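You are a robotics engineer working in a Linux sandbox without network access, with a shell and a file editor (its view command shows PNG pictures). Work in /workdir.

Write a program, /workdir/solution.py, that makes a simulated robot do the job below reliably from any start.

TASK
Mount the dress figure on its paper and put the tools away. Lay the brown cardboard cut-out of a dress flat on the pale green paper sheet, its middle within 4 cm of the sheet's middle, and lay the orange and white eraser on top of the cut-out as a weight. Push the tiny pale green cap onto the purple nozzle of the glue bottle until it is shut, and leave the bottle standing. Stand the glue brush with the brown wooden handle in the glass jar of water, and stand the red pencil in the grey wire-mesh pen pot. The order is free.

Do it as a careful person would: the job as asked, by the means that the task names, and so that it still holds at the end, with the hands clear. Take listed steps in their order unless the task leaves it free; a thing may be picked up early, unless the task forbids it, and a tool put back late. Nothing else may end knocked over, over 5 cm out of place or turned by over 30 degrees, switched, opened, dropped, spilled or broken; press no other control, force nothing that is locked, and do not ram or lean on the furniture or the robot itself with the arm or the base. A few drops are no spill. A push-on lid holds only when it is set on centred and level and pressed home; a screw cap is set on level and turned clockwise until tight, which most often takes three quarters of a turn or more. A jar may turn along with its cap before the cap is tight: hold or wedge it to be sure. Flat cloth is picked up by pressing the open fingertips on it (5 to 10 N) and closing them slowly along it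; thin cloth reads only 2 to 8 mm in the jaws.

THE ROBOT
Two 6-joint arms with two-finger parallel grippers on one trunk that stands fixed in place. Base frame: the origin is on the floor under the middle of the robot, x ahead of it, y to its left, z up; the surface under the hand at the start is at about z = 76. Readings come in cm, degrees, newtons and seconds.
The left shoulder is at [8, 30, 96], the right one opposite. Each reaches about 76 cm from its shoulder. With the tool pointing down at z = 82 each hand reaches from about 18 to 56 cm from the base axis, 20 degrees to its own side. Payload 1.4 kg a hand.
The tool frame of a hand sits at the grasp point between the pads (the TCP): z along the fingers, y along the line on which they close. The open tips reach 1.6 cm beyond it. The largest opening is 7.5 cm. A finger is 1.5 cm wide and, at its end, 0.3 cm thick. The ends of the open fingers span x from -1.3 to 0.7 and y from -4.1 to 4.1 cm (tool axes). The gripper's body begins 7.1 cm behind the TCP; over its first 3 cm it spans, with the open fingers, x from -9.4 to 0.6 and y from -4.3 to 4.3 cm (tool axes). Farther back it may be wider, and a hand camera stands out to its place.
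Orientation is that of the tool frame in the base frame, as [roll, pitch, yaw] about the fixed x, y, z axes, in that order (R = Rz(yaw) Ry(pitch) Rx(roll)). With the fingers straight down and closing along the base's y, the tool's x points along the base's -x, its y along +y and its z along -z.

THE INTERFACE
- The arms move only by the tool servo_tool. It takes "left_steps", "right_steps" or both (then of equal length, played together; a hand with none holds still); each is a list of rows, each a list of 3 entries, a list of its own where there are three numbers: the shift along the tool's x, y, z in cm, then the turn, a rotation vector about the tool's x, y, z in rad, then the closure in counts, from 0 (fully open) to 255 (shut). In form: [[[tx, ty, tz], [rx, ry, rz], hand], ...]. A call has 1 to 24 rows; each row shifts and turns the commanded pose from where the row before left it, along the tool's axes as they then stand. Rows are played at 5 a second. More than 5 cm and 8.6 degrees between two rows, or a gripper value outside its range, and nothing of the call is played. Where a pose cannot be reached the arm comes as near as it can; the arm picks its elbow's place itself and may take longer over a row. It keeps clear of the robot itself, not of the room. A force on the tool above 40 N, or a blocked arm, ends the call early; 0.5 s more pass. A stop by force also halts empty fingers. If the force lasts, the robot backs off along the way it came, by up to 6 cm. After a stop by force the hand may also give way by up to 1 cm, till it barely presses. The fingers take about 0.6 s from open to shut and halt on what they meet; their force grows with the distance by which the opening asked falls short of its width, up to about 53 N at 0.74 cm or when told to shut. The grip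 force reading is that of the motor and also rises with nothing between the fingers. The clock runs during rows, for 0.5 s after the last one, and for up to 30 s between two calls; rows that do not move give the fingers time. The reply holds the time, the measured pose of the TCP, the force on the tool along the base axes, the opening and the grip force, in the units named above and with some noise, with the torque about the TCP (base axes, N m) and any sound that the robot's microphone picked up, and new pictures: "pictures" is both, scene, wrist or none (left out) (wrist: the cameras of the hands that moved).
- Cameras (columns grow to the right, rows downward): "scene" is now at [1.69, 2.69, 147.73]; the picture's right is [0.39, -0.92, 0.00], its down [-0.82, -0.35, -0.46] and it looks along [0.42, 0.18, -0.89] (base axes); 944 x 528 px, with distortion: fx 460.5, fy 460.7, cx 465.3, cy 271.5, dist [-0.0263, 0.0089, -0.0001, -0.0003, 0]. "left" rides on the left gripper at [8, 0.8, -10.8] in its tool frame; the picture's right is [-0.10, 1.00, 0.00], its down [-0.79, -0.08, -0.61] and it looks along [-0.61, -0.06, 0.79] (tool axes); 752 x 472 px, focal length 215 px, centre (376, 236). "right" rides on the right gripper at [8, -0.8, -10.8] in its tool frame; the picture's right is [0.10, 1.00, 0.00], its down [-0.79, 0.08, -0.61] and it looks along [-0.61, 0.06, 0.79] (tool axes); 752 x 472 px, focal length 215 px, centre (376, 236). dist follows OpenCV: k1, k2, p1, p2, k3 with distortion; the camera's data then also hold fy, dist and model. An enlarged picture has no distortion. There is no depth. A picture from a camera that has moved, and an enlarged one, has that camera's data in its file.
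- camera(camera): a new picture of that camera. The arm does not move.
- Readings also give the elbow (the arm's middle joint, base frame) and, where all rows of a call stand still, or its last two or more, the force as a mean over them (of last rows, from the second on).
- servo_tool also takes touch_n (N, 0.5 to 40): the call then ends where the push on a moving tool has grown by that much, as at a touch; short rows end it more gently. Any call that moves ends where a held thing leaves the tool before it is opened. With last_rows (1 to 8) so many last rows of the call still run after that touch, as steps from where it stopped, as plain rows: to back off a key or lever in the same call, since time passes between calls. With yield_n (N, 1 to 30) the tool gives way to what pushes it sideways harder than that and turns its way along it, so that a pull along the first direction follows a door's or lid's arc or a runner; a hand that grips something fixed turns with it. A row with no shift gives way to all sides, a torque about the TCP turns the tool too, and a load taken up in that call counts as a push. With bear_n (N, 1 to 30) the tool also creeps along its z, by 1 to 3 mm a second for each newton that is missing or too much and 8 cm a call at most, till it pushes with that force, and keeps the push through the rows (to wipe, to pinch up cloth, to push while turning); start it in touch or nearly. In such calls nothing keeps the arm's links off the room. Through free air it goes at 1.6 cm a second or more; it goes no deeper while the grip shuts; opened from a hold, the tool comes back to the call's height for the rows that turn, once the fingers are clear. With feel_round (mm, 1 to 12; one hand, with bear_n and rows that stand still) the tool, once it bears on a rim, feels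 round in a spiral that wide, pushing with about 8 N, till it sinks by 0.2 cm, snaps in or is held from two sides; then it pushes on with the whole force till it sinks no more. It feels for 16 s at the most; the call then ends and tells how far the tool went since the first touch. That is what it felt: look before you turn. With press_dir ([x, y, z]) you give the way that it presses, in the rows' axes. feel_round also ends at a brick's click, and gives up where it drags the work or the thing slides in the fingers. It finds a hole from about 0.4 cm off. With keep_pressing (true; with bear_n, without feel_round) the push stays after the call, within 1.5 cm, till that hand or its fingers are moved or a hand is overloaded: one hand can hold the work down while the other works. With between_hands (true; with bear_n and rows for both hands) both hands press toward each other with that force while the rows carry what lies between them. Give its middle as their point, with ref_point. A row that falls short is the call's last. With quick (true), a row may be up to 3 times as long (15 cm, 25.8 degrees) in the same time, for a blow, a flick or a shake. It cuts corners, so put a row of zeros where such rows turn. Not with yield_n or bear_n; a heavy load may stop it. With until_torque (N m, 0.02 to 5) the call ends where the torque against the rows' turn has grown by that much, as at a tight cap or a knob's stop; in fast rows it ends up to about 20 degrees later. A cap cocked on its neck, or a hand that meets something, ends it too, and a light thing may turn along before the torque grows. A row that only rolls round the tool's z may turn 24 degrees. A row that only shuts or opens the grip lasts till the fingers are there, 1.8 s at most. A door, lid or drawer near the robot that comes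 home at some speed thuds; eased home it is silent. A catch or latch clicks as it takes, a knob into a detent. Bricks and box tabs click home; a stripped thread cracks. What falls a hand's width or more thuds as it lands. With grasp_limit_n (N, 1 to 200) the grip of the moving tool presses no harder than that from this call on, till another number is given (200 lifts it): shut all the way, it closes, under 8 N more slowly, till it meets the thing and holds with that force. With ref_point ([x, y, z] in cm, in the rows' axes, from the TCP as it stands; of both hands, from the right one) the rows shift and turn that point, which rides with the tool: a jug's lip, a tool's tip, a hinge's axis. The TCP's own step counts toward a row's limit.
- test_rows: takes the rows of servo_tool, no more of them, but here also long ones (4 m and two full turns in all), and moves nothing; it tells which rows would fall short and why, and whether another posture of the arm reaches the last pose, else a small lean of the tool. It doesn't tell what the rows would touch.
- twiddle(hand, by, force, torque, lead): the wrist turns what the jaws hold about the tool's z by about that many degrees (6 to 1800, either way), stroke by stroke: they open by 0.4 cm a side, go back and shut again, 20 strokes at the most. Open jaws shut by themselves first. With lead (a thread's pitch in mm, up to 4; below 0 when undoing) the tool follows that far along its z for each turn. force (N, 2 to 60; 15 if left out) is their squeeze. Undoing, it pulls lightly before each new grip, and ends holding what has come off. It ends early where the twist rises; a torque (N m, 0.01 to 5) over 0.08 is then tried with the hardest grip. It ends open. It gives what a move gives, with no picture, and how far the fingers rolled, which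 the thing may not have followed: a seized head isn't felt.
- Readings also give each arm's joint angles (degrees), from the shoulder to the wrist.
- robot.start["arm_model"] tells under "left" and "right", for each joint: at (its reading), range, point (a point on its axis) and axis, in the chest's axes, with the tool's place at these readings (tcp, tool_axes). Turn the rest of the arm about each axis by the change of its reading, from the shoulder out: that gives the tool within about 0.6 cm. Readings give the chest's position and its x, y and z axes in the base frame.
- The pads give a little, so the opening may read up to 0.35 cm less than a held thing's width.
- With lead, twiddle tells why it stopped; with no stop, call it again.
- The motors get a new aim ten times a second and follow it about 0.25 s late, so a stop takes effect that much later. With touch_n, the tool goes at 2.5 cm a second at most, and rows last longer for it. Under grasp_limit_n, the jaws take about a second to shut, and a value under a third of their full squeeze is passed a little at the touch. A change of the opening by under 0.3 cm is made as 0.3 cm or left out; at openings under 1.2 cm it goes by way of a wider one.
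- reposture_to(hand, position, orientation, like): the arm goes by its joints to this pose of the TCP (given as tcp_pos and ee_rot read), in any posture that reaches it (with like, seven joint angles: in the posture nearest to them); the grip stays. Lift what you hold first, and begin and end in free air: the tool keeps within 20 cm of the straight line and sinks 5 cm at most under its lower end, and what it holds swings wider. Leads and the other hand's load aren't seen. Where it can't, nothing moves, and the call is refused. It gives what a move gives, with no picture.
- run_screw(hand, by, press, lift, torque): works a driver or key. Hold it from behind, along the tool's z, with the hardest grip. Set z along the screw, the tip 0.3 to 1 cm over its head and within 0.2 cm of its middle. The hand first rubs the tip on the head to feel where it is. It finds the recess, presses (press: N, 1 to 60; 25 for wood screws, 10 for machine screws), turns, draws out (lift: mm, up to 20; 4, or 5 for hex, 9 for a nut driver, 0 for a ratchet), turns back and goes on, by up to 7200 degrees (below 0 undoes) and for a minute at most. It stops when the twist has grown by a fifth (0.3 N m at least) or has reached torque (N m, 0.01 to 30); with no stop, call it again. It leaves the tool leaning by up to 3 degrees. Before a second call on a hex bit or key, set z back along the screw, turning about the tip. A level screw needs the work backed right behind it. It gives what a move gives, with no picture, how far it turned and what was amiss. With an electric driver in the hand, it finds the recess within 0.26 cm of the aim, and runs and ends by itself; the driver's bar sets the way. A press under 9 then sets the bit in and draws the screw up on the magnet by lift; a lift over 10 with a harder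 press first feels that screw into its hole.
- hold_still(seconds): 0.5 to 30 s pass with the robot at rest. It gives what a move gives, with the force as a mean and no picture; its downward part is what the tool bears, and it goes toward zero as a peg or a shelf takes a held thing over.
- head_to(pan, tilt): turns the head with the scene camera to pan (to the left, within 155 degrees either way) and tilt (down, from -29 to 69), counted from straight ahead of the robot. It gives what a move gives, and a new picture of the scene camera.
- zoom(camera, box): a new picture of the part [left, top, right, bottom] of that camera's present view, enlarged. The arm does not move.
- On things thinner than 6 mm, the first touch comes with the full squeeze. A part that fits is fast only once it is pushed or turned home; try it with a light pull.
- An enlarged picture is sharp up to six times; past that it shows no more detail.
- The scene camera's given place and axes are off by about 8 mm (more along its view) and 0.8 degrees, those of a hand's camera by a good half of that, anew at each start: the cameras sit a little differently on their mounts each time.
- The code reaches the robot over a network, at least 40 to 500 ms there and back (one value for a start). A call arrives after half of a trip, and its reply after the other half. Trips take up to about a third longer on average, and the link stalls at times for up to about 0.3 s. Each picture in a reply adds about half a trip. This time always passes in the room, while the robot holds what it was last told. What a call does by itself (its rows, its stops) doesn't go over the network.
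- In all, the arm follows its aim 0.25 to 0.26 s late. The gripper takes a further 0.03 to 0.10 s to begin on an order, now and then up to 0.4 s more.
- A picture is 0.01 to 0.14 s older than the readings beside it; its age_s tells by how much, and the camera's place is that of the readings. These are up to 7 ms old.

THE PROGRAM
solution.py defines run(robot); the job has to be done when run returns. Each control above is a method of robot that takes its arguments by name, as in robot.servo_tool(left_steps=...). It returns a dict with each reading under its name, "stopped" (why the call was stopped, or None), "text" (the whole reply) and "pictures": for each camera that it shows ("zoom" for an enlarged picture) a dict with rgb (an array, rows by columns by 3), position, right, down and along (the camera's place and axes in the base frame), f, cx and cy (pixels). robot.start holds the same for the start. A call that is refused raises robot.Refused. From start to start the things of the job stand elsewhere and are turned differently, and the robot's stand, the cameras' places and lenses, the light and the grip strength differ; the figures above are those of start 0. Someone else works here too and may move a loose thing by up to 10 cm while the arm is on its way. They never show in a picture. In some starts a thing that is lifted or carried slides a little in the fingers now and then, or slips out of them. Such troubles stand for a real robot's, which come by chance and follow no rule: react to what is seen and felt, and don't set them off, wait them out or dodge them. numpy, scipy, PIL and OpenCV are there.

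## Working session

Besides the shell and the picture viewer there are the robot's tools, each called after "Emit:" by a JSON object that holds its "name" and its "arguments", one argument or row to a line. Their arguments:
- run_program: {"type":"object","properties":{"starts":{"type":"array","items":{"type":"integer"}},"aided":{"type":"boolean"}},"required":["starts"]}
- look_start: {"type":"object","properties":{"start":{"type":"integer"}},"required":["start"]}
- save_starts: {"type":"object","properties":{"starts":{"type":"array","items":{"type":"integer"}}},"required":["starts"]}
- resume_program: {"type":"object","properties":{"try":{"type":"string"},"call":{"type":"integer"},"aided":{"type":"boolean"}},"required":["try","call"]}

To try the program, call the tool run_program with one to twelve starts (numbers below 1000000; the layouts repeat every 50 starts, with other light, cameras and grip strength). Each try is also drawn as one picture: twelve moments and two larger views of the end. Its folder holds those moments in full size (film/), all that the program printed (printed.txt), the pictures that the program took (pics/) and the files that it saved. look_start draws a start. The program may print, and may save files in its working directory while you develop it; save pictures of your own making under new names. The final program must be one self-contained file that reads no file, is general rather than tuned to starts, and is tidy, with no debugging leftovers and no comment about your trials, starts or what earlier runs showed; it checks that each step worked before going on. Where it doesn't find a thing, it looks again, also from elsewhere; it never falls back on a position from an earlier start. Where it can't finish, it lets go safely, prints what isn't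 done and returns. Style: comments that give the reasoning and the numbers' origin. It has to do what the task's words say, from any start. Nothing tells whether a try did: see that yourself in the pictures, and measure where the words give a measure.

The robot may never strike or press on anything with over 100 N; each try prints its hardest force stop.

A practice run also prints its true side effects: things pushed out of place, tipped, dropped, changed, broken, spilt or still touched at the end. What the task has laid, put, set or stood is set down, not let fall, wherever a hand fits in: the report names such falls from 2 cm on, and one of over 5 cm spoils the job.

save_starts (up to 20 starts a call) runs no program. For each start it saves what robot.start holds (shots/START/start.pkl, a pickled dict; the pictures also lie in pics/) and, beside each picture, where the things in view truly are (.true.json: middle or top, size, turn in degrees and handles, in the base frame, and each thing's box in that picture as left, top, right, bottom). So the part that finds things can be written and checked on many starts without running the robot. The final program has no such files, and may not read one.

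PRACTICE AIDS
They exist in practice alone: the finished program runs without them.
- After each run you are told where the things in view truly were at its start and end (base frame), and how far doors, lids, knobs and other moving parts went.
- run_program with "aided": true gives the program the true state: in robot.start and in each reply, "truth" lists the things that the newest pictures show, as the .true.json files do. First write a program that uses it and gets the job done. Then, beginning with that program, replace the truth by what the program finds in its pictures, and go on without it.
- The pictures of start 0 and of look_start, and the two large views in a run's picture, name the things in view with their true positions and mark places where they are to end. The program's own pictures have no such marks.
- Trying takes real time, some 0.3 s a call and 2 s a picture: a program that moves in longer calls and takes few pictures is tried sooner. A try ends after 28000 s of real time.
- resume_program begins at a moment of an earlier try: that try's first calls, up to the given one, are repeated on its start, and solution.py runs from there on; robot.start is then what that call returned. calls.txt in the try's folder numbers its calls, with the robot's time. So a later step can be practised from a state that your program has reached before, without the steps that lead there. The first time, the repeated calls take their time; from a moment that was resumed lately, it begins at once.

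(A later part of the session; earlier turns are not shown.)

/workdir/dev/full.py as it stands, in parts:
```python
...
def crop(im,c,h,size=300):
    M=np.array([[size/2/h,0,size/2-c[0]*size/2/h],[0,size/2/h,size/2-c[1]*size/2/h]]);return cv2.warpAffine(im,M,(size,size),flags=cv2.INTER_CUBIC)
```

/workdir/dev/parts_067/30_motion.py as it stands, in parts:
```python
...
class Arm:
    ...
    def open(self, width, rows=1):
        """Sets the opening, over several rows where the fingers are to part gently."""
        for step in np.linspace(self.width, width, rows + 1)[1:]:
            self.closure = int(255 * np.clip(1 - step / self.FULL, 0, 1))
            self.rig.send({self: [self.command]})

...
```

View /workdir/dev/ends_065.png

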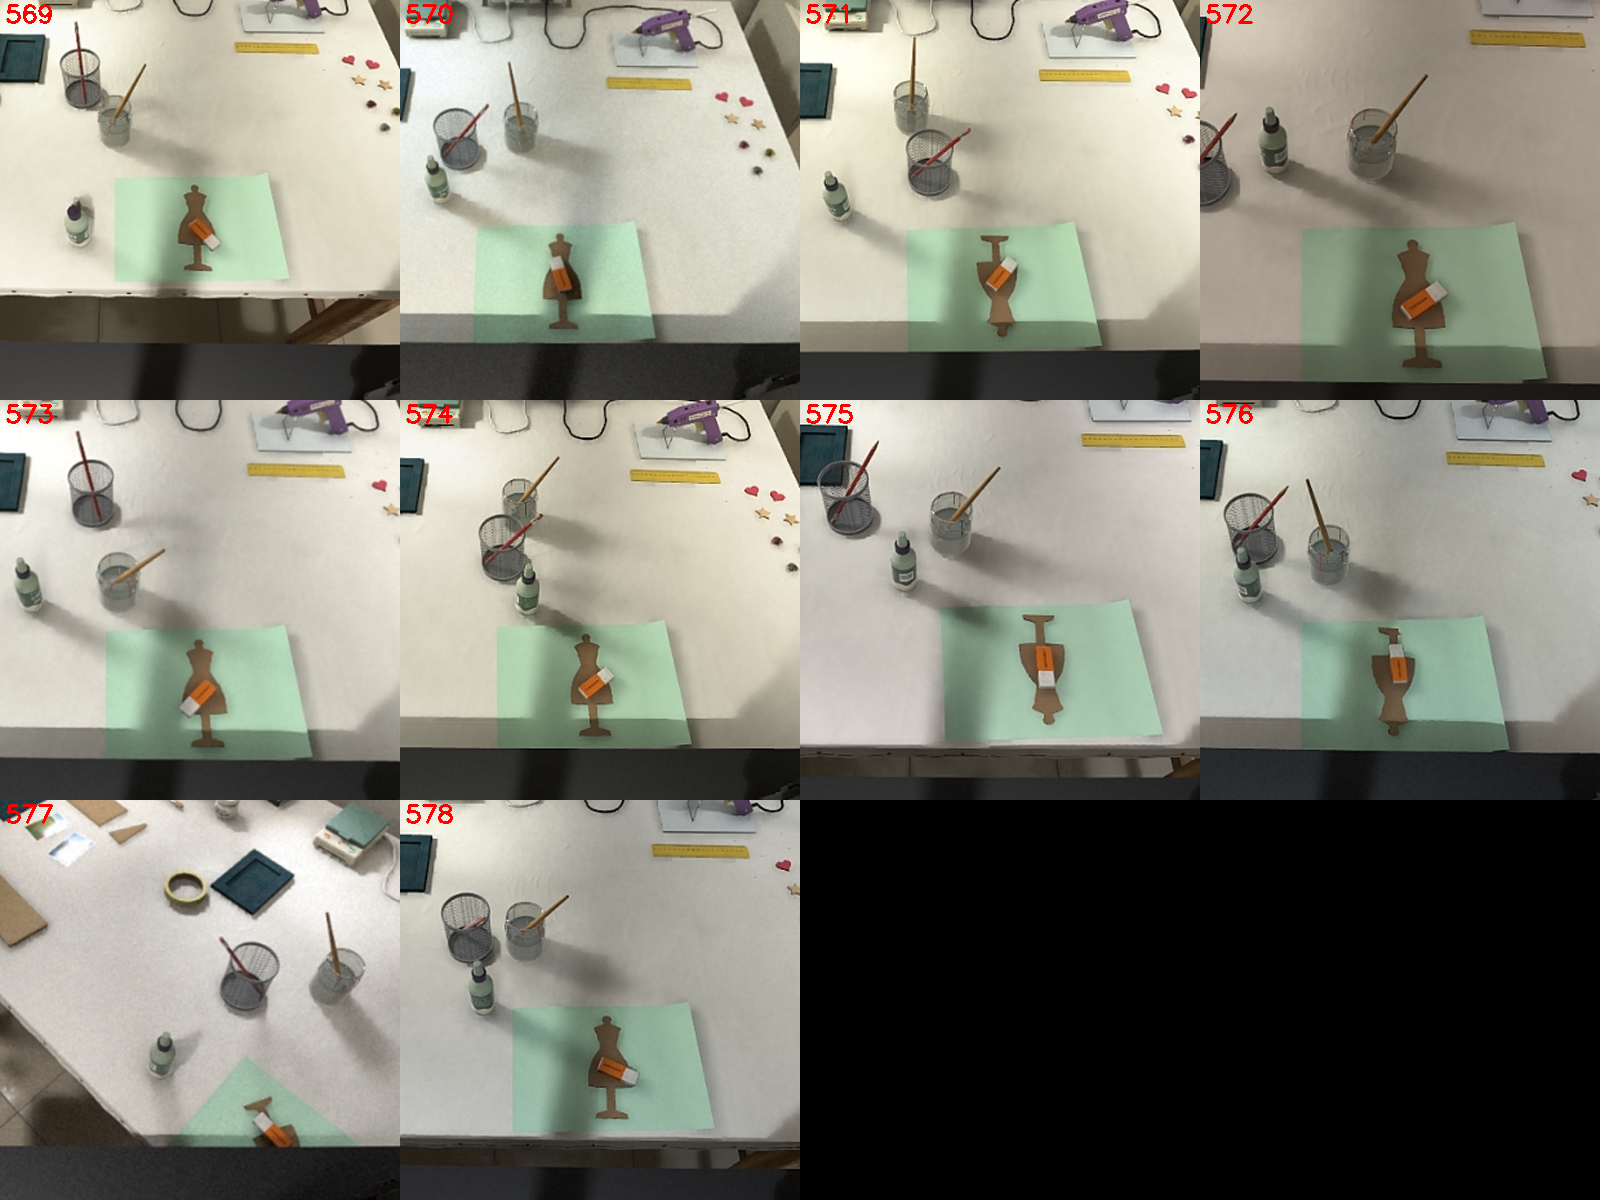

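```bash
cd /workdir; ls runs/065_start576/pics | grep png | tr '\n' ' '; cat dev/ends.py; cat dev/covered.py
```

```text
000_left.png 000_right.png 000_scene.png 003_left.png 005_right.png 008_left.png 009_right.png 013_left.png 014_right.png 017_left.png 018_right.png 020_left.png 021_right.png 024_scene.png 032_right.png 041_scene.png 044_scene.png 052_scene.png 056_right.png 057_zoom.png 065_right.png 069_scene.png 076_scene.png 081_left.png 082_zoom.png 092_left.png 093_zoom.png 098_left.png 099_zoom.png 109_scene.png 112_left.png 122_left.png 123_zoom.png 124_scene.png 132_scene.png 133_left.png 134_zoom.png 141_scene.png 144_left.png 153_left.png 154_zoom.png 155_scene.png 164_scene.png 165_left.png 166_zoom.png 172_scene.png # usage: ends.py RUNPREFIX : montage of the last head picture of each try (middle part), enlarged
import glob,sys,cv2,numpy as np
tiles=[]
for run in sorted(glob.glob(f'/workdir/runs/{sys.argv[1]}*')):
    im=cv2.imread(sorted(glob.glob(run+'/pics/*_scene.png'))[-1])
    c=cv2.resize(im[130:440,370:680],(400,400),interpolation=cv2.INTER_CUBIC)
    cv2.putText(c,run.split('start')[1],(5,22),0,0.8,(0,0,255),2);tiles.append(c)
while len(tiles)%4: tiles.append(0*tiles[0])
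cv2.imwrite(f'/workdir/dev/ends_{sys.argv[1]}.png',np.vstack([np.hstack(tiles[i:i+4]) for i in range(0,len(tiles),4)]))
# brown area on the sheet in the last head picture of each try, and the figure's lie
import glob,json,cv2,numpy as np,sys,os
rows=[]
for run in sorted(glob.glob('/workdir/runs/0*')):
    if not os.path.isdir(run) or int(os.path.basename(run)[:3])<int(sys.argv[1]): continue
    ps=sorted(glob.glob(run+'/pics/*_scene.png'))
    if len(ps)<8: continue
    im=cv2.imread(ps[-1]).astype(np.float32);c=json.load(open(ps[-1][:-4]+'.json'))
    if not rows and len(sys.argv)>2: print(c)
    R=np.array([c['right'],c['down'],c['along']]);p=np.array(c['position'])
    s=0.15;x,y=np.meshgrid(np.arange(0,55,s),np.arange(-45,20,s),indexing='ij');P=np.stack([x,y,0*x+76.2],-1)
    q=(P-p)@R.T;u=q[...,:2]/q[...,2:];r2=(u**2).sum(-1,keepdims=True);d=c.get('dist',[0]*5);u=u*(1+d[0]*r2+d[1]*r2**2)
    f=c.get('f',c.get('fx'));top=cv2.remap(im,(u[...,0]*f+c['cx']).astype('f4'),(u[...,1]*c.get('fy',f)+c['cy']).astype('f4'),1)
    L=np.log(top+3);g=L[...,1]-(L[...,0]+L[...,2])/2;w=L[...,2]-L[...,0];ok=L.mean(-1)>np.log(90)
    g-=np.median(g[ok&(x>42)]);w-=np.median(w[ok&(x>42)])
    sheet=((g>0.08)&(w<0.1)&(L.mean(-1)>np.log(45))).astype('u1');sheet=cv2.morphologyEx(sheet,cv2.MORPH_OPEN,np.ones((7,7)))
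    n,lab,st,_=cv2.connectedComponentsWithStats(sheet);k=1+st[1:,4].argmax();hull=cv2.convexHull(np.argwhere(lab==k)[:,::-1].astype('i4'));m=np.zeros_like(sheet);cv2.fillConvexPoly(m,hull,1)
    brown=(m>0)&((w>0.2)|(g<0.02))&(L.mean(-1)>np.log(30));brown=cv2.morphologyEx(brown.astype('u1'),cv2.MORPH_OPEN,np.ones((3,3)))>0
    xy=P[brown][:,:2]
    if len(xy)<50: continue
    e,v=np.linalg.eigh(np.cov(xy.T));a=np.degrees(np.arctan2(v[1,1],v[0,1]))%180;t=(xy-xy.mean(0))@v[:,1]
    rows.append((os.path.basename(run),len(xy)*s*s,a,np.percentile(t,99.5)-np.percentile(t,.5)))
    os.makedirs('/tmp/tops',exist_ok=True);i,j=((xy.mean(0)-[0,-45])/s).astype(int);cv2.imwrite('/tmp/tops/'+rows[-1][0]+'.png',cv2.getRectSubPix(top,(160,140),(float(j),float(i)))[::-1,::-1])
print(len(rows),'tries; lie (deg from x) histogram',np.histogram([abs(r[2]-90) for r in rows],[0,15,25,35,50,70,91])[0],'(0 = along y)')
for r in sorted(rows,key=lambda r:r[3])[:24]: print(r[0],*np.round(r[1:],1))
T=[]
for r in sorted(rows,key=lambda r:r[3])[:40]:
    c=cv2.resize(cv2.imread('/tmp/tops/'+r[0]+'.png'),(200,175));cv2.putText(c,r[0].replace('_start',' '),(3,15),0,0.5,(0,0,255),1);T.append(c)
while len(T)%8:T.append(0*T[0])
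cv2.imwrite('/workdir/dev/covered.png',np.vstack([np.hstack(T[i:i+8]) for i in range(0,len(T),8)]))
T=[]
for r in sorted(rows,key=lambda r:abs(r[2]-90))[:39]+[r for r in rows if r[0].endswith('521')][:1]:
    c=cv2.resize(cv2.imread('/tmp/tops/'+r[0]+'.png'),(200,175));cv2.putText(c,r[0].replace('_start',' ')+' %d'%abs(r[2]-90),(3,15),0,0.5,(0,0,255),1);T.append(c)
while len(T)%8:T.append(0*T[0])
cv2.imwrite('/workdir/dev/covered2.png',np.vstack([np.hstack(T[i:i+8]) for i in range(0,len(T),8)]))
```

```bash
cd /workdir; python3 -c "
from PIL import Image
D='runs/065_start576/pics/'
ims=[Image.open(D+n+'_scene.png').crop((480,280,600,420)).resize((480,560),Image.BICUBIC) for n in ('052','069','076','172')]
W=Image.new('RGB',(1920,560+472))
for i,im in enumerate(ims): W.paste(im,(480*i,0))
W.paste(Image.open(D+'065_right.png'),(0,560));W.paste(Image.open(D+'092_left.png'),(760,560))
W.save('dev/m576.png')
"; cat runs/065_start576/calls.txt | sed -n 22,66p | awk '{printf "%s %s %s | ", $1,$2,$4}'
```

```text
22 47.9 servo_tool | 23 53.1 servo_tool | 24 53.4 camera | 25 55.2 servo_tool | 26 57.7 servo_tool | 27 59.3 servo_tool | 28 63.5 servo_tool | 29 65.4 servo_tool | 30 70.0 servo_tool | 31 70.3 camera | 32 72.6 servo_tool | 33 74.3 servo_tool | 34 74.6 camera | 35 76.1 servo_tool | 36 77.3 servo_tool | 37 79.3 servo_tool | 38 81.1 servo_tool | 39 86.6 servo_tool | 40 87.0 camera | 41 88.7 servo_tool | 42 94.5 servo_tool | 43 94.8 camera | 44 95.3 zoom | 45 97.1 servo_tool | 46 99.1 servo_tool | 47 102.9 servo_tool | 48 104.9 servo_tool | 49 110.9 servo_tool | 50 111.2 camera | 51 113.4 servo_tool | 52 115.2 servo_tool | 53 116.7 servo_tool | 54 117.0 camera | 55 118.4 servo_tool | 56 119.6 servo_tool | 57 121.7 servo_tool | 58 123.7 servo_tool | 59 129.5 servo_tool | 60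 129.8 camera | 61 131.5 servo_tool | 62 136.2 servo_tool | 63 140.6 servo_tool | 64 140.9 camera | 65 141.4 zoom | 66 143.2 servo_tool | 
```

View /workdir/dev/m576.png

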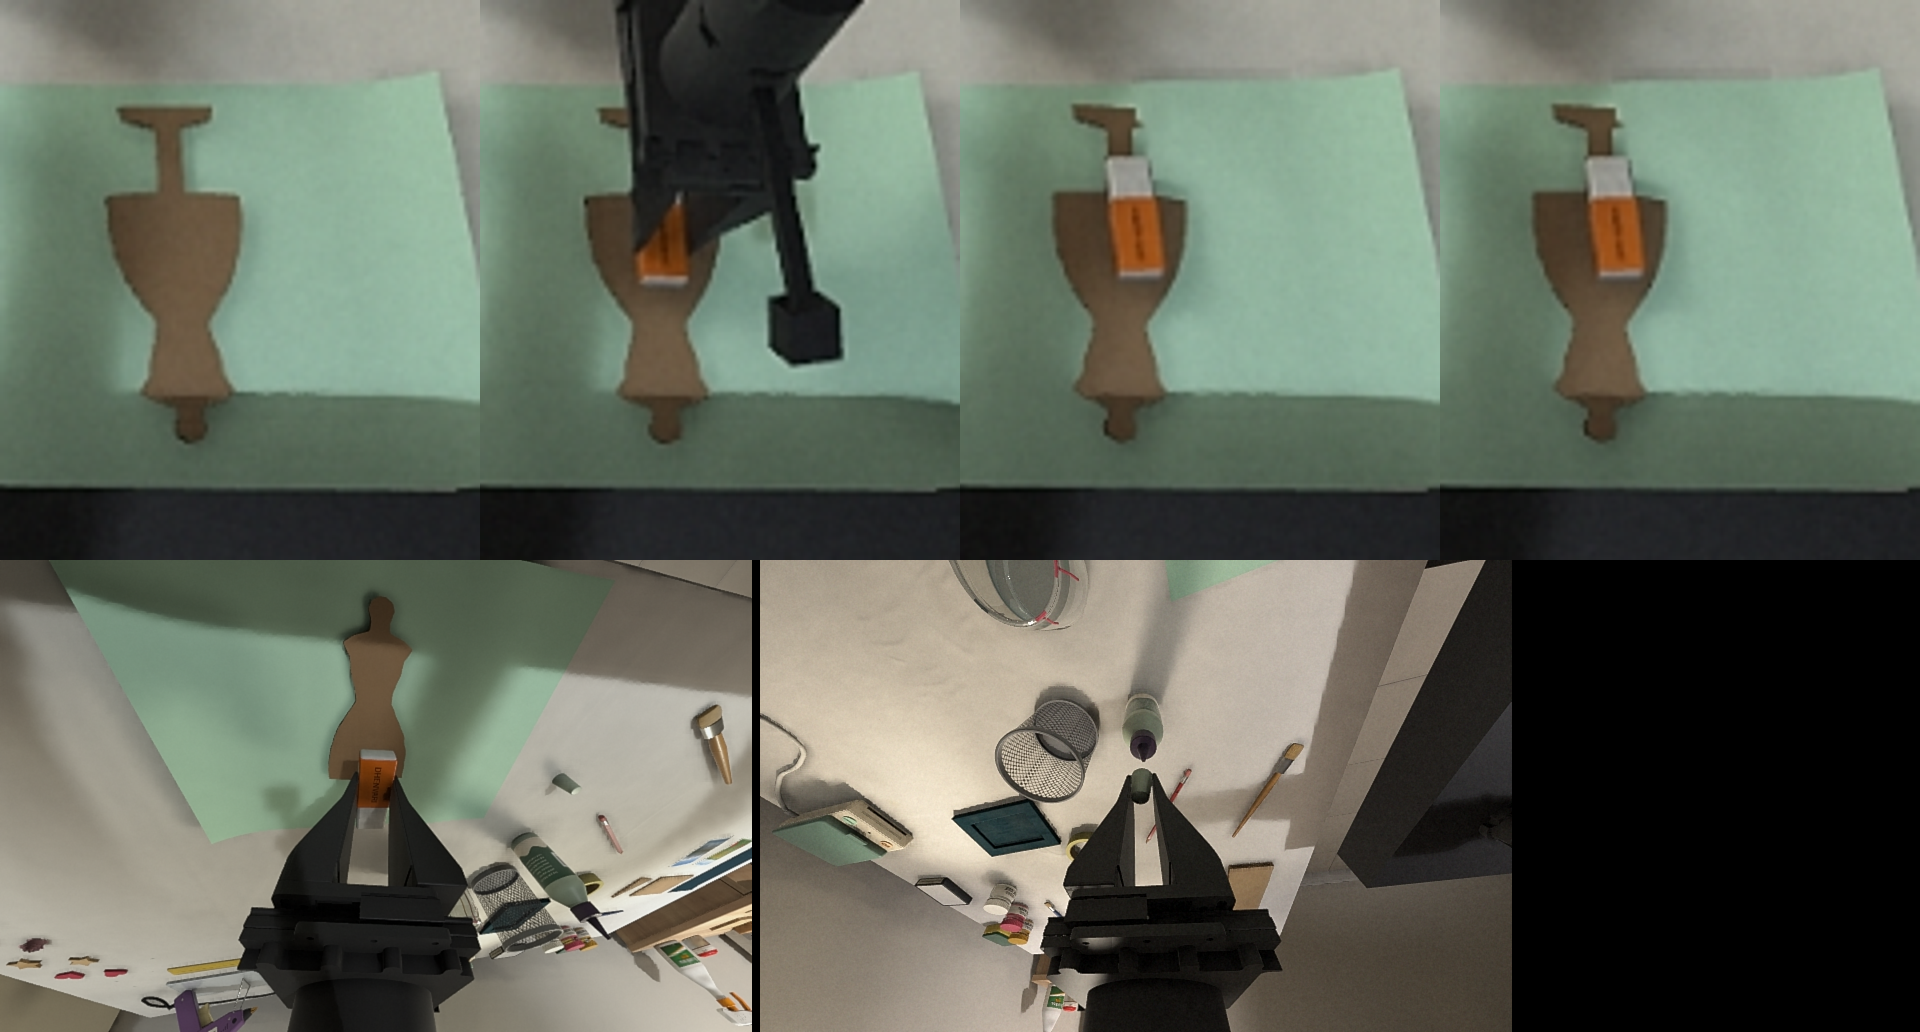

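```bash
cd /workdir; cat dev/t_rel.py; echo ----; cat dev/paper.py; echo; grep -n "spare" runs/035_start450/solution.py runs/036_start468/solution.py runs/037_start478/solution.py | grep "="; sed -n 1,172p dev/parts/30_motion.py
```

```text
import glob,pickle,numpy as np
out=[]
for run in sorted(glob.glob('/workdir/runs/03[567]_*/log.pkl')):
    log=pickle.load(open(run,'rb'));truth={};last=None;ev=[]
    for n,k,r in log:
        if 'left_tcp_pos' in r:
            for s in('left','right'):
                st=k.get(s+'_steps')
                if st and last and 2.0<last[s+'_width']<2.4 and last.get('c'+s)==255 and st[-1][2]<255 and 'eraser' in truth and truth['eraser']['centre'][2]>76.8:
                    e,c=truth['eraser'],truth['cardboard dress cut-out']
                    ev.append((e['foot_top_z'],c['foot_top_z'],e['tilt'],last[s+'_tcp_pos'][2],r[s+'_tcp_pos'][2],c['centre']))
            new=dict(r)
            for s in('left','right'): new['c'+s]=k[s+'_steps'][-1][2] if k.get(s+'_steps') else (last or {}).get('c'+s)
            last=new
        for x in r.get('truth') or []: truth[x['name']]=x
    for e in ev:
        print(run.split('/')[3],'eraser',e[0],'tilt',e[2],'card',e[1],'dz on opening %.2f'%(e[4]-e[3]),'card moved',np.round(np.subtract(truth['cardboard dress cut-out']['centre'],e[5])[:2],1))
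    del log
----
import pickle,glob,sys,numpy as np
for run in [r for a in sys.argv[1:] for r in sorted(glob.glob(f'/workdir/runs/{a}*'))]:
    try: log=pickle.load(open(run+'/log.pkl','rb'))
    except Exception: continue
    last=None;o=[];zmax=0
    for i,(n,k,r) in enumerate(log):
        s=[t for t in r.get('truth',[]) if t['name']=='green paper sheet']
        if not s: continue
        z=np.sort(np.array(s[0]['corners'])[:,2]);c=np.array(s[0]['centre'])
        if last is not None:
            d=np.abs(z-last[0]).max();m=np.linalg.norm(c[:2]-last[1][:2])
            if d>.45 or m>.45: o.append(f'{i}:z{d:.1f},m{m:.1f}')
        last=z,c
    if o: print(run[14:],*o[:9],'end',last[0].max())

runs/035_start450/solution.py:825:        gap, low = np.stack([self.gaps(stage) for stage in q], 1)       # stage by stage, to spare memory
runs/036_start468/solution.py:825:        gap, low = np.stack([self.gaps(stage) for stage in q], 1)       # stage by stage, to spare memory
runs/036_start468/solution.py:1146:    spare = 0.0                         # where it must not be pressed down, the hand stops this much short
runs/036_start468/solution.py:1244:    spare = 0.35                        # pressing would ruck the paper up; it bulges, and heights are off, by 2 mm
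runs/036_start468/solution.py:1260:    height, spare = 0.9, 0.12
runs/037_start478/solution.py:825:        gap, low = np.stack([self.gaps(stage) for stage in q], 1)       # stage by stage, to spare memory
runs/037_start478/solution.py:1146:    spare = 0.0                         # where it must not be pressed down, the hand stops this much short
runs/037_start478/solution.py:1244:    spare = 0.35                        # pressing would ruck the paper up; it bulges, and heights are off, by 2 mm
runs/037_start478/solution.py:1260:    height, spare = 0.9, 0.12


# ---------------------------------------------------------------- moving the arms

class Arm:
    """One arm. `motors` are its readings; `q` and `pose` are corrected by the calibration.

    Each joint acts as a spring toward its command, against dry friction. So a command is put
    ahead by the joint's play in the direction of travel, and further ahead to make a force.
    """

    PLAY = rad([0.2, 0.65, 0.4, 0.3, 0.35, 0.3])            # measured by reversing each joint
    STICKY = [(1, rad(0.7)), (0, rad(0.35)), (2, rad(0.5))]     # joints, and the least moves that they follow
    STIFFNESS = np.array([8e3, 8e3, 8e3, 1e3, 1e3, 1e3])    # N cm per radian, measured by pressing on the table
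    FULL = 7.5                                              # the largest opening

    def __init__(self, rig, side):
        start = rig.robot.start
        self.rig, self.side = rig, side
        self.nominal = Chain(start, side)                           # as the robot reckons
        self.chain, self.offset = Chain(start, side), np.zeros(6)   # as calibrated
        self.motors = self.command = self.nominal.read(start, side)
        p, R = self.nominal.pose(self.motors)
        eye, axes = camera_pose(start["pictures"][side])
        self.mount = R.T @ (eye - p), R.T @ axes
        self.closure, self.anchored = 0, False

    @property
    def q(self):
        return self.motors + self.offset

    @property
    def pose(self):
        return self.chain.pose(self.q)

    @property
    def width(self):
        return self.rig.reply[self.side + "_width"]

    def commands(self, path, pace):
        """One command for each row along the joint waypoints, eased in and out.

        At pace 1 a row is 4 cm or 7 degrees (the limits are 5 cm and 8.6 degrees).
        """
        path = np.vstack([self.motors, np.reshape(path, (-1, 6)) - self.offset])
        dense = np.vstack([path[:1]] + [np.linspace(a, b, 13)[1:] for a, b in zip(path, path[1:])])
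        p, R = self.chain.pose(dense)
        turns = np.maximum(norm(rotvec(inverse(R[:-1]) @ R[1:])), np.abs(np.diff(dense, axis=0)).max(1))
        length = np.r_[0, np.cumsum(np.maximum(norm(np.diff(p, axis=0)) / 4, turns / rad(7)) / pace + 1e-9)]
        shares = np.r_[0.45, np.ones(int(length[-1] + 0.2)), 0.6, 0.25]
        marks = np.r_[0, np.cumsum(shares)] / shares.sum() * length[-1]
        aims = np.column_stack([np.interp(marks, length, joint) for joint in dense.T])
        commands, lead = [], np.zeros(6)        # a joint that is to stand still is left slack, so that it cannot jerk
        for before, aim in zip(aims, aims[1:]):
            pull = np.clip(np.abs(aim - before) / rad(0.05), 0, 1)
            lead = lead + pull * (self.PLAY * np.sign(aim - before) - lead)
            commands.append(aim + lead)
        return commands

    def rows(self, commands):
        """The rows that lead through the commands; a step too long for one row is split."""
        chain = [self.command]
        for command in commands:
            (a, b), (A, B) = self.chain.pose(np.array([chain[-1], command]))
            count = 1 + int(max(norm(b - a) / 4.8, norm(rotvec(A.T @ B)) / rad(8.3)))
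            chain += list(np.linspace(chain[-1], command, count + 1)[1:])
        p, R = self.chain.pose(np.array(chain))
        shifts, turns = apply(inverse(R[:-1]), np.diff(p, axis=0)), rotvec(inverse(R[:-1]) @ R[1:])
        return [[shift.tolist(), turned.tolist(), self.closure] for shift, turned in zip(shifts, turns)]

    def anchor(self):
        """Gives the command as a whole pose: rows are relative, and each stop sets it anew, by a little."""
        p, R = self.nominal.pose(self.command)
        self.rig.call(self.rig.robot.reposture_to, hand=self.side, position=p.tolist(),
                      orientation=Rotation.from_matrix(R).as_euler("xyz", degrees=True).tolist(),
                      like=list(self.rig.reply[self.side + "_joint angles"]))
        self.anchored = True

    def travel(self, space, q, pace=1.0):
        self.rig.send({self: self.commands(space.route(self.q, q), pace)}, rest=1)

    def reach(self, p, R):
        q = self.chain.solve(p, R)
        if not np.isfinite(q).all():
            raise Trouble("the arm cannot reach along its way")
        return q

    def slide(self, goal, R=None, pace=0.4):
        """Moves the TCP in a straight line, at the attitude R or else the present one."""
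        p, now = self.pose
        line = np.linspace(p, goal, 2 + int(norm(goal - p) / 1.5))[1:]
        self.rig.send({self: self.commands(self.reach(line, now if R is None else R), pace)})

    def inch(self, goal, R=None, pace=0.3):
        """A short, exact move. A heavy joint that would move too little to break free is left alone,
        and the lighter ones make up for it, which turns the tool by a degree or two.
        """
        q, free = self.reach(goal, self.pose[1] if R is None else R), np.array([1, 1, 1, 1, 1, 0])
        for joint, least in self.STICKY:
            if abs(q[joint] - self.q[joint]) < least:
                q[joint], free[joint] = self.q[joint], 0
                J = self.chain.jacobian(q)[:3] * free
                q += J.T @ np.linalg.solve(J @ J.T + 25 * np.eye(3), goal - self.chain.pose(q)[0])
        self.rig.send({self: self.commands(q, pace)})

    def settle(self, goal, across, upward):
        """Trims what friction leaves of the TCP's error, till it is within the two tolerances."""
        for _ in range(4):
            miss = goal - self.pose[0]
            if abs(miss[2]) > upward:
                self.inch(goal)
            elif norm(miss[:2]) > across:
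                self.inch(goal - miss[2] * UP)

    def lead(self, force):
        """How far each joint's command must be ahead for the tool to push with a force."""
        return force @ self.chain.jacobian(self.q)[:3] / self.STIFFNESS

    def bear(self, force):
        """Makes the hand, where it is, bear down with this force."""
        self.rig.send({self: list(np.linspace(self.command, self.motors + self.lead(-force * UP), 5)[1:])})

    def touch_down(self, goal, R, beyond=1.6):
        """Lowers to `goal` and on by up to `beyond` till the hand meets something, and bears on that with 4 N.

        A step is what 2 N bend the arm by, but no less than friction leaves; lagging by one is a touch.
        """
        step = np.clip(self.chain.jacobian(self.q)[2] @ self.lead(2 * UP), 0.3, 0.4)
        for depth in np.arange(step, beyond + step / 2, step):
            self.slide(goal - depth * UP, R, 0.12)
            if self.pose[0][2] > goal[2] - depth + 0.9 * step:
                return self.bear(4)

    def lift_off(self):
        """Rises from a touch to 0.5 to 2 mm above it. Friction swallows such small moves, so the aim creeps on.

        The joints are left leaning downward on their friction, so that nothing wedges the hand further up.
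        """
        (p, R), aim = self.pose, 0.08
        for _ in range(8):
            rise = self.pose[0][2] - p[2]
            if not 0.05 < rise < 0.2:
                self.slide(p + aim * UP, R, 0.1)
                aim += 0.04 * np.sign(0.12 - rise)
        self.bear(1)

    def push(self, q, force):
        """Presses straight down with `force` from the posture q, or till the robot stops it, then lets up."""
        pressed = q - self.offset + self.lead(-force * UP)
        with contextlib.suppress(Trouble):
            self.rig.send({self: list(np.linspace(self.command, pressed, 9)[1:])}, rest=2)
        self.bear(0)

    def open(self, width, rows=1):
        """Sets the opening, over several rows where the fingers are to part gently."""
        for step in np.linspace(self.width, width, rows + 1)[1:]:
            self.closure = int(255 * np.clip(1 - step / self.FULL, 0, 1))
            self.rig.send({self: [self.command]})

    def shut(self, squeeze):
        self.closure = 255
        self.rig.send({self: [self.command]}, rest=3, grasp_limit_n=squeeze)


class Rig:
    """The robot with its calibration: plays commands and takes pictures."""

    def __init__(self, robot):
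        self.robot, self.reply, self.heard = robot, robot.start, []
        self.arms = [Arm(self, "left"), Arm(self, "right")]
        self.eye = np.array(robot.start["pictures"]["scene"]["position"])
        self.calibration = Calibration(self.arms)
```

```bash
cd /workdir; timeout 500 python3 dev/t_rel.py; diff <(sed -n '/^class Step/,/^class CapBottle/p' runs/035_start450/solution.py) <(sed -n '/^class Step/,/^class CapBottle/p' runs/036_start468/solution.py)
```

```text
035_start450 eraser [76.6, 78.4] tilt 10 card [76.0, 76.5] dz on opening 0.00 card moved [0. 0.]
035_start453 eraser [76.9, 78.1] tilt 1 card [76.0, 76.5] dz on opening 0.00 card moved [0.3 0.9]
035_start460 eraser [77.0, 78.2] tilt 0 card [76.0, 76.5] dz on opening -0.01 card moved [0. 0.]
035_start461 eraser [76.6, 77.9] tilt 2 card [76.0, 76.5] dz on opening -0.34 card moved [0. 0.]
035_start462 eraser [76.8, 78.1] tilt 2 card [76.0, 76.5] dz on opening -0.04 card moved [0.2 0.6]
035_start463 eraser [76.7, 77.9] tilt 0 card [76.0, 76.5] dz on opening -0.10 card moved [0.3 0.3]
035_start464 eraser [76.3, 77.9] tilt 4 card [76.0, 76.5] dz on opening -0.07 card moved [0. 0.]
035_start465 eraser [76.5, 77.7] tilt 0 card [76.1, 76.5] dz on opening 0.01 card moved [0. 0.]
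035_start466 eraser [76.8, 78.0] tilt 1 card [76.0, 76.6] dz on opening 0.00 card moved [-0.1  0.1]
035_start467 eraser [76.5, 77.7] tilt 1 card [76.0, 76.5] dz on opening 0.08 card moved [0.1 0. ]
036_start468 eraser [76.3, 77.5] tilt 0 card [76.0, 76.4] dz on opening -0.49 card moved [-0.1 -0.1]
036_start469 eraser [76.4, 77.6] tilt 0 card [76.0, 76.5] dz on opening 0.01 card moved [0. 0.]
036_start470 eraser [76.4, 77.7] tilt 1 card [76.0, 76.5] dz on opening -0.07 card moved [ 0.  -0.1]
036_start471 eraser [76.3, 77.8] tilt 3 card [76.0, 76.4] dz on opening 0.00 card moved [-0.1  0.2]
036_start472 eraser [76.8, 78.0] tilt 1 card [76.0, 76.5] dz on opening 0.04 card moved [0.1 0. ]
036_start473 eraser [76.5, 77.8] tilt 2 card [76.0, 76.5] dz on opening -0.22 card moved [0. 0.]
036_start474 eraser [76.3, 77.7] tilt 2 card [76.0, 76.5] dz on opening -0.03 card moved [0.  0.4]
036_start475 eraser [76.3, 77.6] tilt 1 card [76.0, 76.4] dz on opening 0.00 card moved [-0.1  0. ]
036_start476 eraser [76.3, 77.7] tilt 5 card [76.0, 76.5] dz on opening -0.06 card moved [-0.1  0.1]
036_start477 eraser [76.5, 77.7] tilt 1 card [76.1, 76.5] dz on opening -0.09 card moved [0. 0.]
037_start478 eraser [76.7, 78.0] tilt 2 card [76.0, 76.5] dz on opening 0.03 card moved [0. 0.]
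037_start479 eraser [76.7, 78.1] tilt 2 card [76.1, 76.5] dz on opening -0.07 card moved [0.2 0. ]
037_start480 eraser [76.3, 77.6] tilt 1 card [76.0, 76.4] dz on opening -0.03 card moved [0.3 0.3]
037_start481 eraser [76.6, 77.8] tilt 1 card [76.0, 76.5] dz on opening -0.10 card moved [0. 0.]
037_start482 eraser [76.3, 77.7] tilt 4 card [76.0, 76.4] dz on opening -0.04 card moved [0. 0.]
037_start483 eraser [76.6, 77.8] tilt 1 card [76.0, 76.6] dz on opening -0.03 card moved [0.3 2. ]
037_start484 eraser [76.5, 77.7] tilt 1 card [76.0, 76.5] dz on opening -0.03 card moved [0. 0.]
037_start485 eraser [76.5, 77.7] tilt 1 card [76.0, 76.5] dz on opening 0.00 card moved [-0.2  0.1]
037_start486 eraser [76.6, 77.9] tilt 1 card [76.0, 76.6] dz on opening 0.10 card moved [0. 0.]
037_start487 eraser [76.4, 77.6] tilt 0 card [76.0, 76.5] dz on opening 0.04 card moved [0. 0.]
037_start492 eraser [76.4, 77.6] tilt 1 card [76.0, 76.4] dz on opening -0.02 card moved [-0.1  0. ]
4a5
>     spare = 0.0                         # where it must not be pressed down, the hand stops this much short
83,86c84
<         """Lowers the thing till it is borne, eases off, and tells if it has come down to its place.
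< 
<         Pressed onto paper it would ruck that up, so there it stops just short: heights are right to about 2 mm.
<         """
---
>         """Lowers the thing till it is borne, and eases off; tells if it has come down to its place."""
88,90c86,88
<         if self.thing.shape.flat and self.target:
<             arm.slide(tool.p + 0.35 * UP, tool.R, 0.1)
<             arm.settle(tool.p + 0.35 * UP, 0.5, 0.15)
---
>         if self.spare:
>             arm.slide(tool.p + self.spare * UP, tool.R, 0.1)
>             arm.settle(tool.p + self.spare * UP, 0.5, 0.15)
104a103
>     spare = 0.35                        # pressing would ruck the paper up; it bulges, and heights are off, by 2 mm
120c119
<     height = 0.9
---
>     height, spare = 0.9, 0.12
```

```bash
cd /workdir; cmp solution.py dev/final_067.py && echo same
```

```text
same
```

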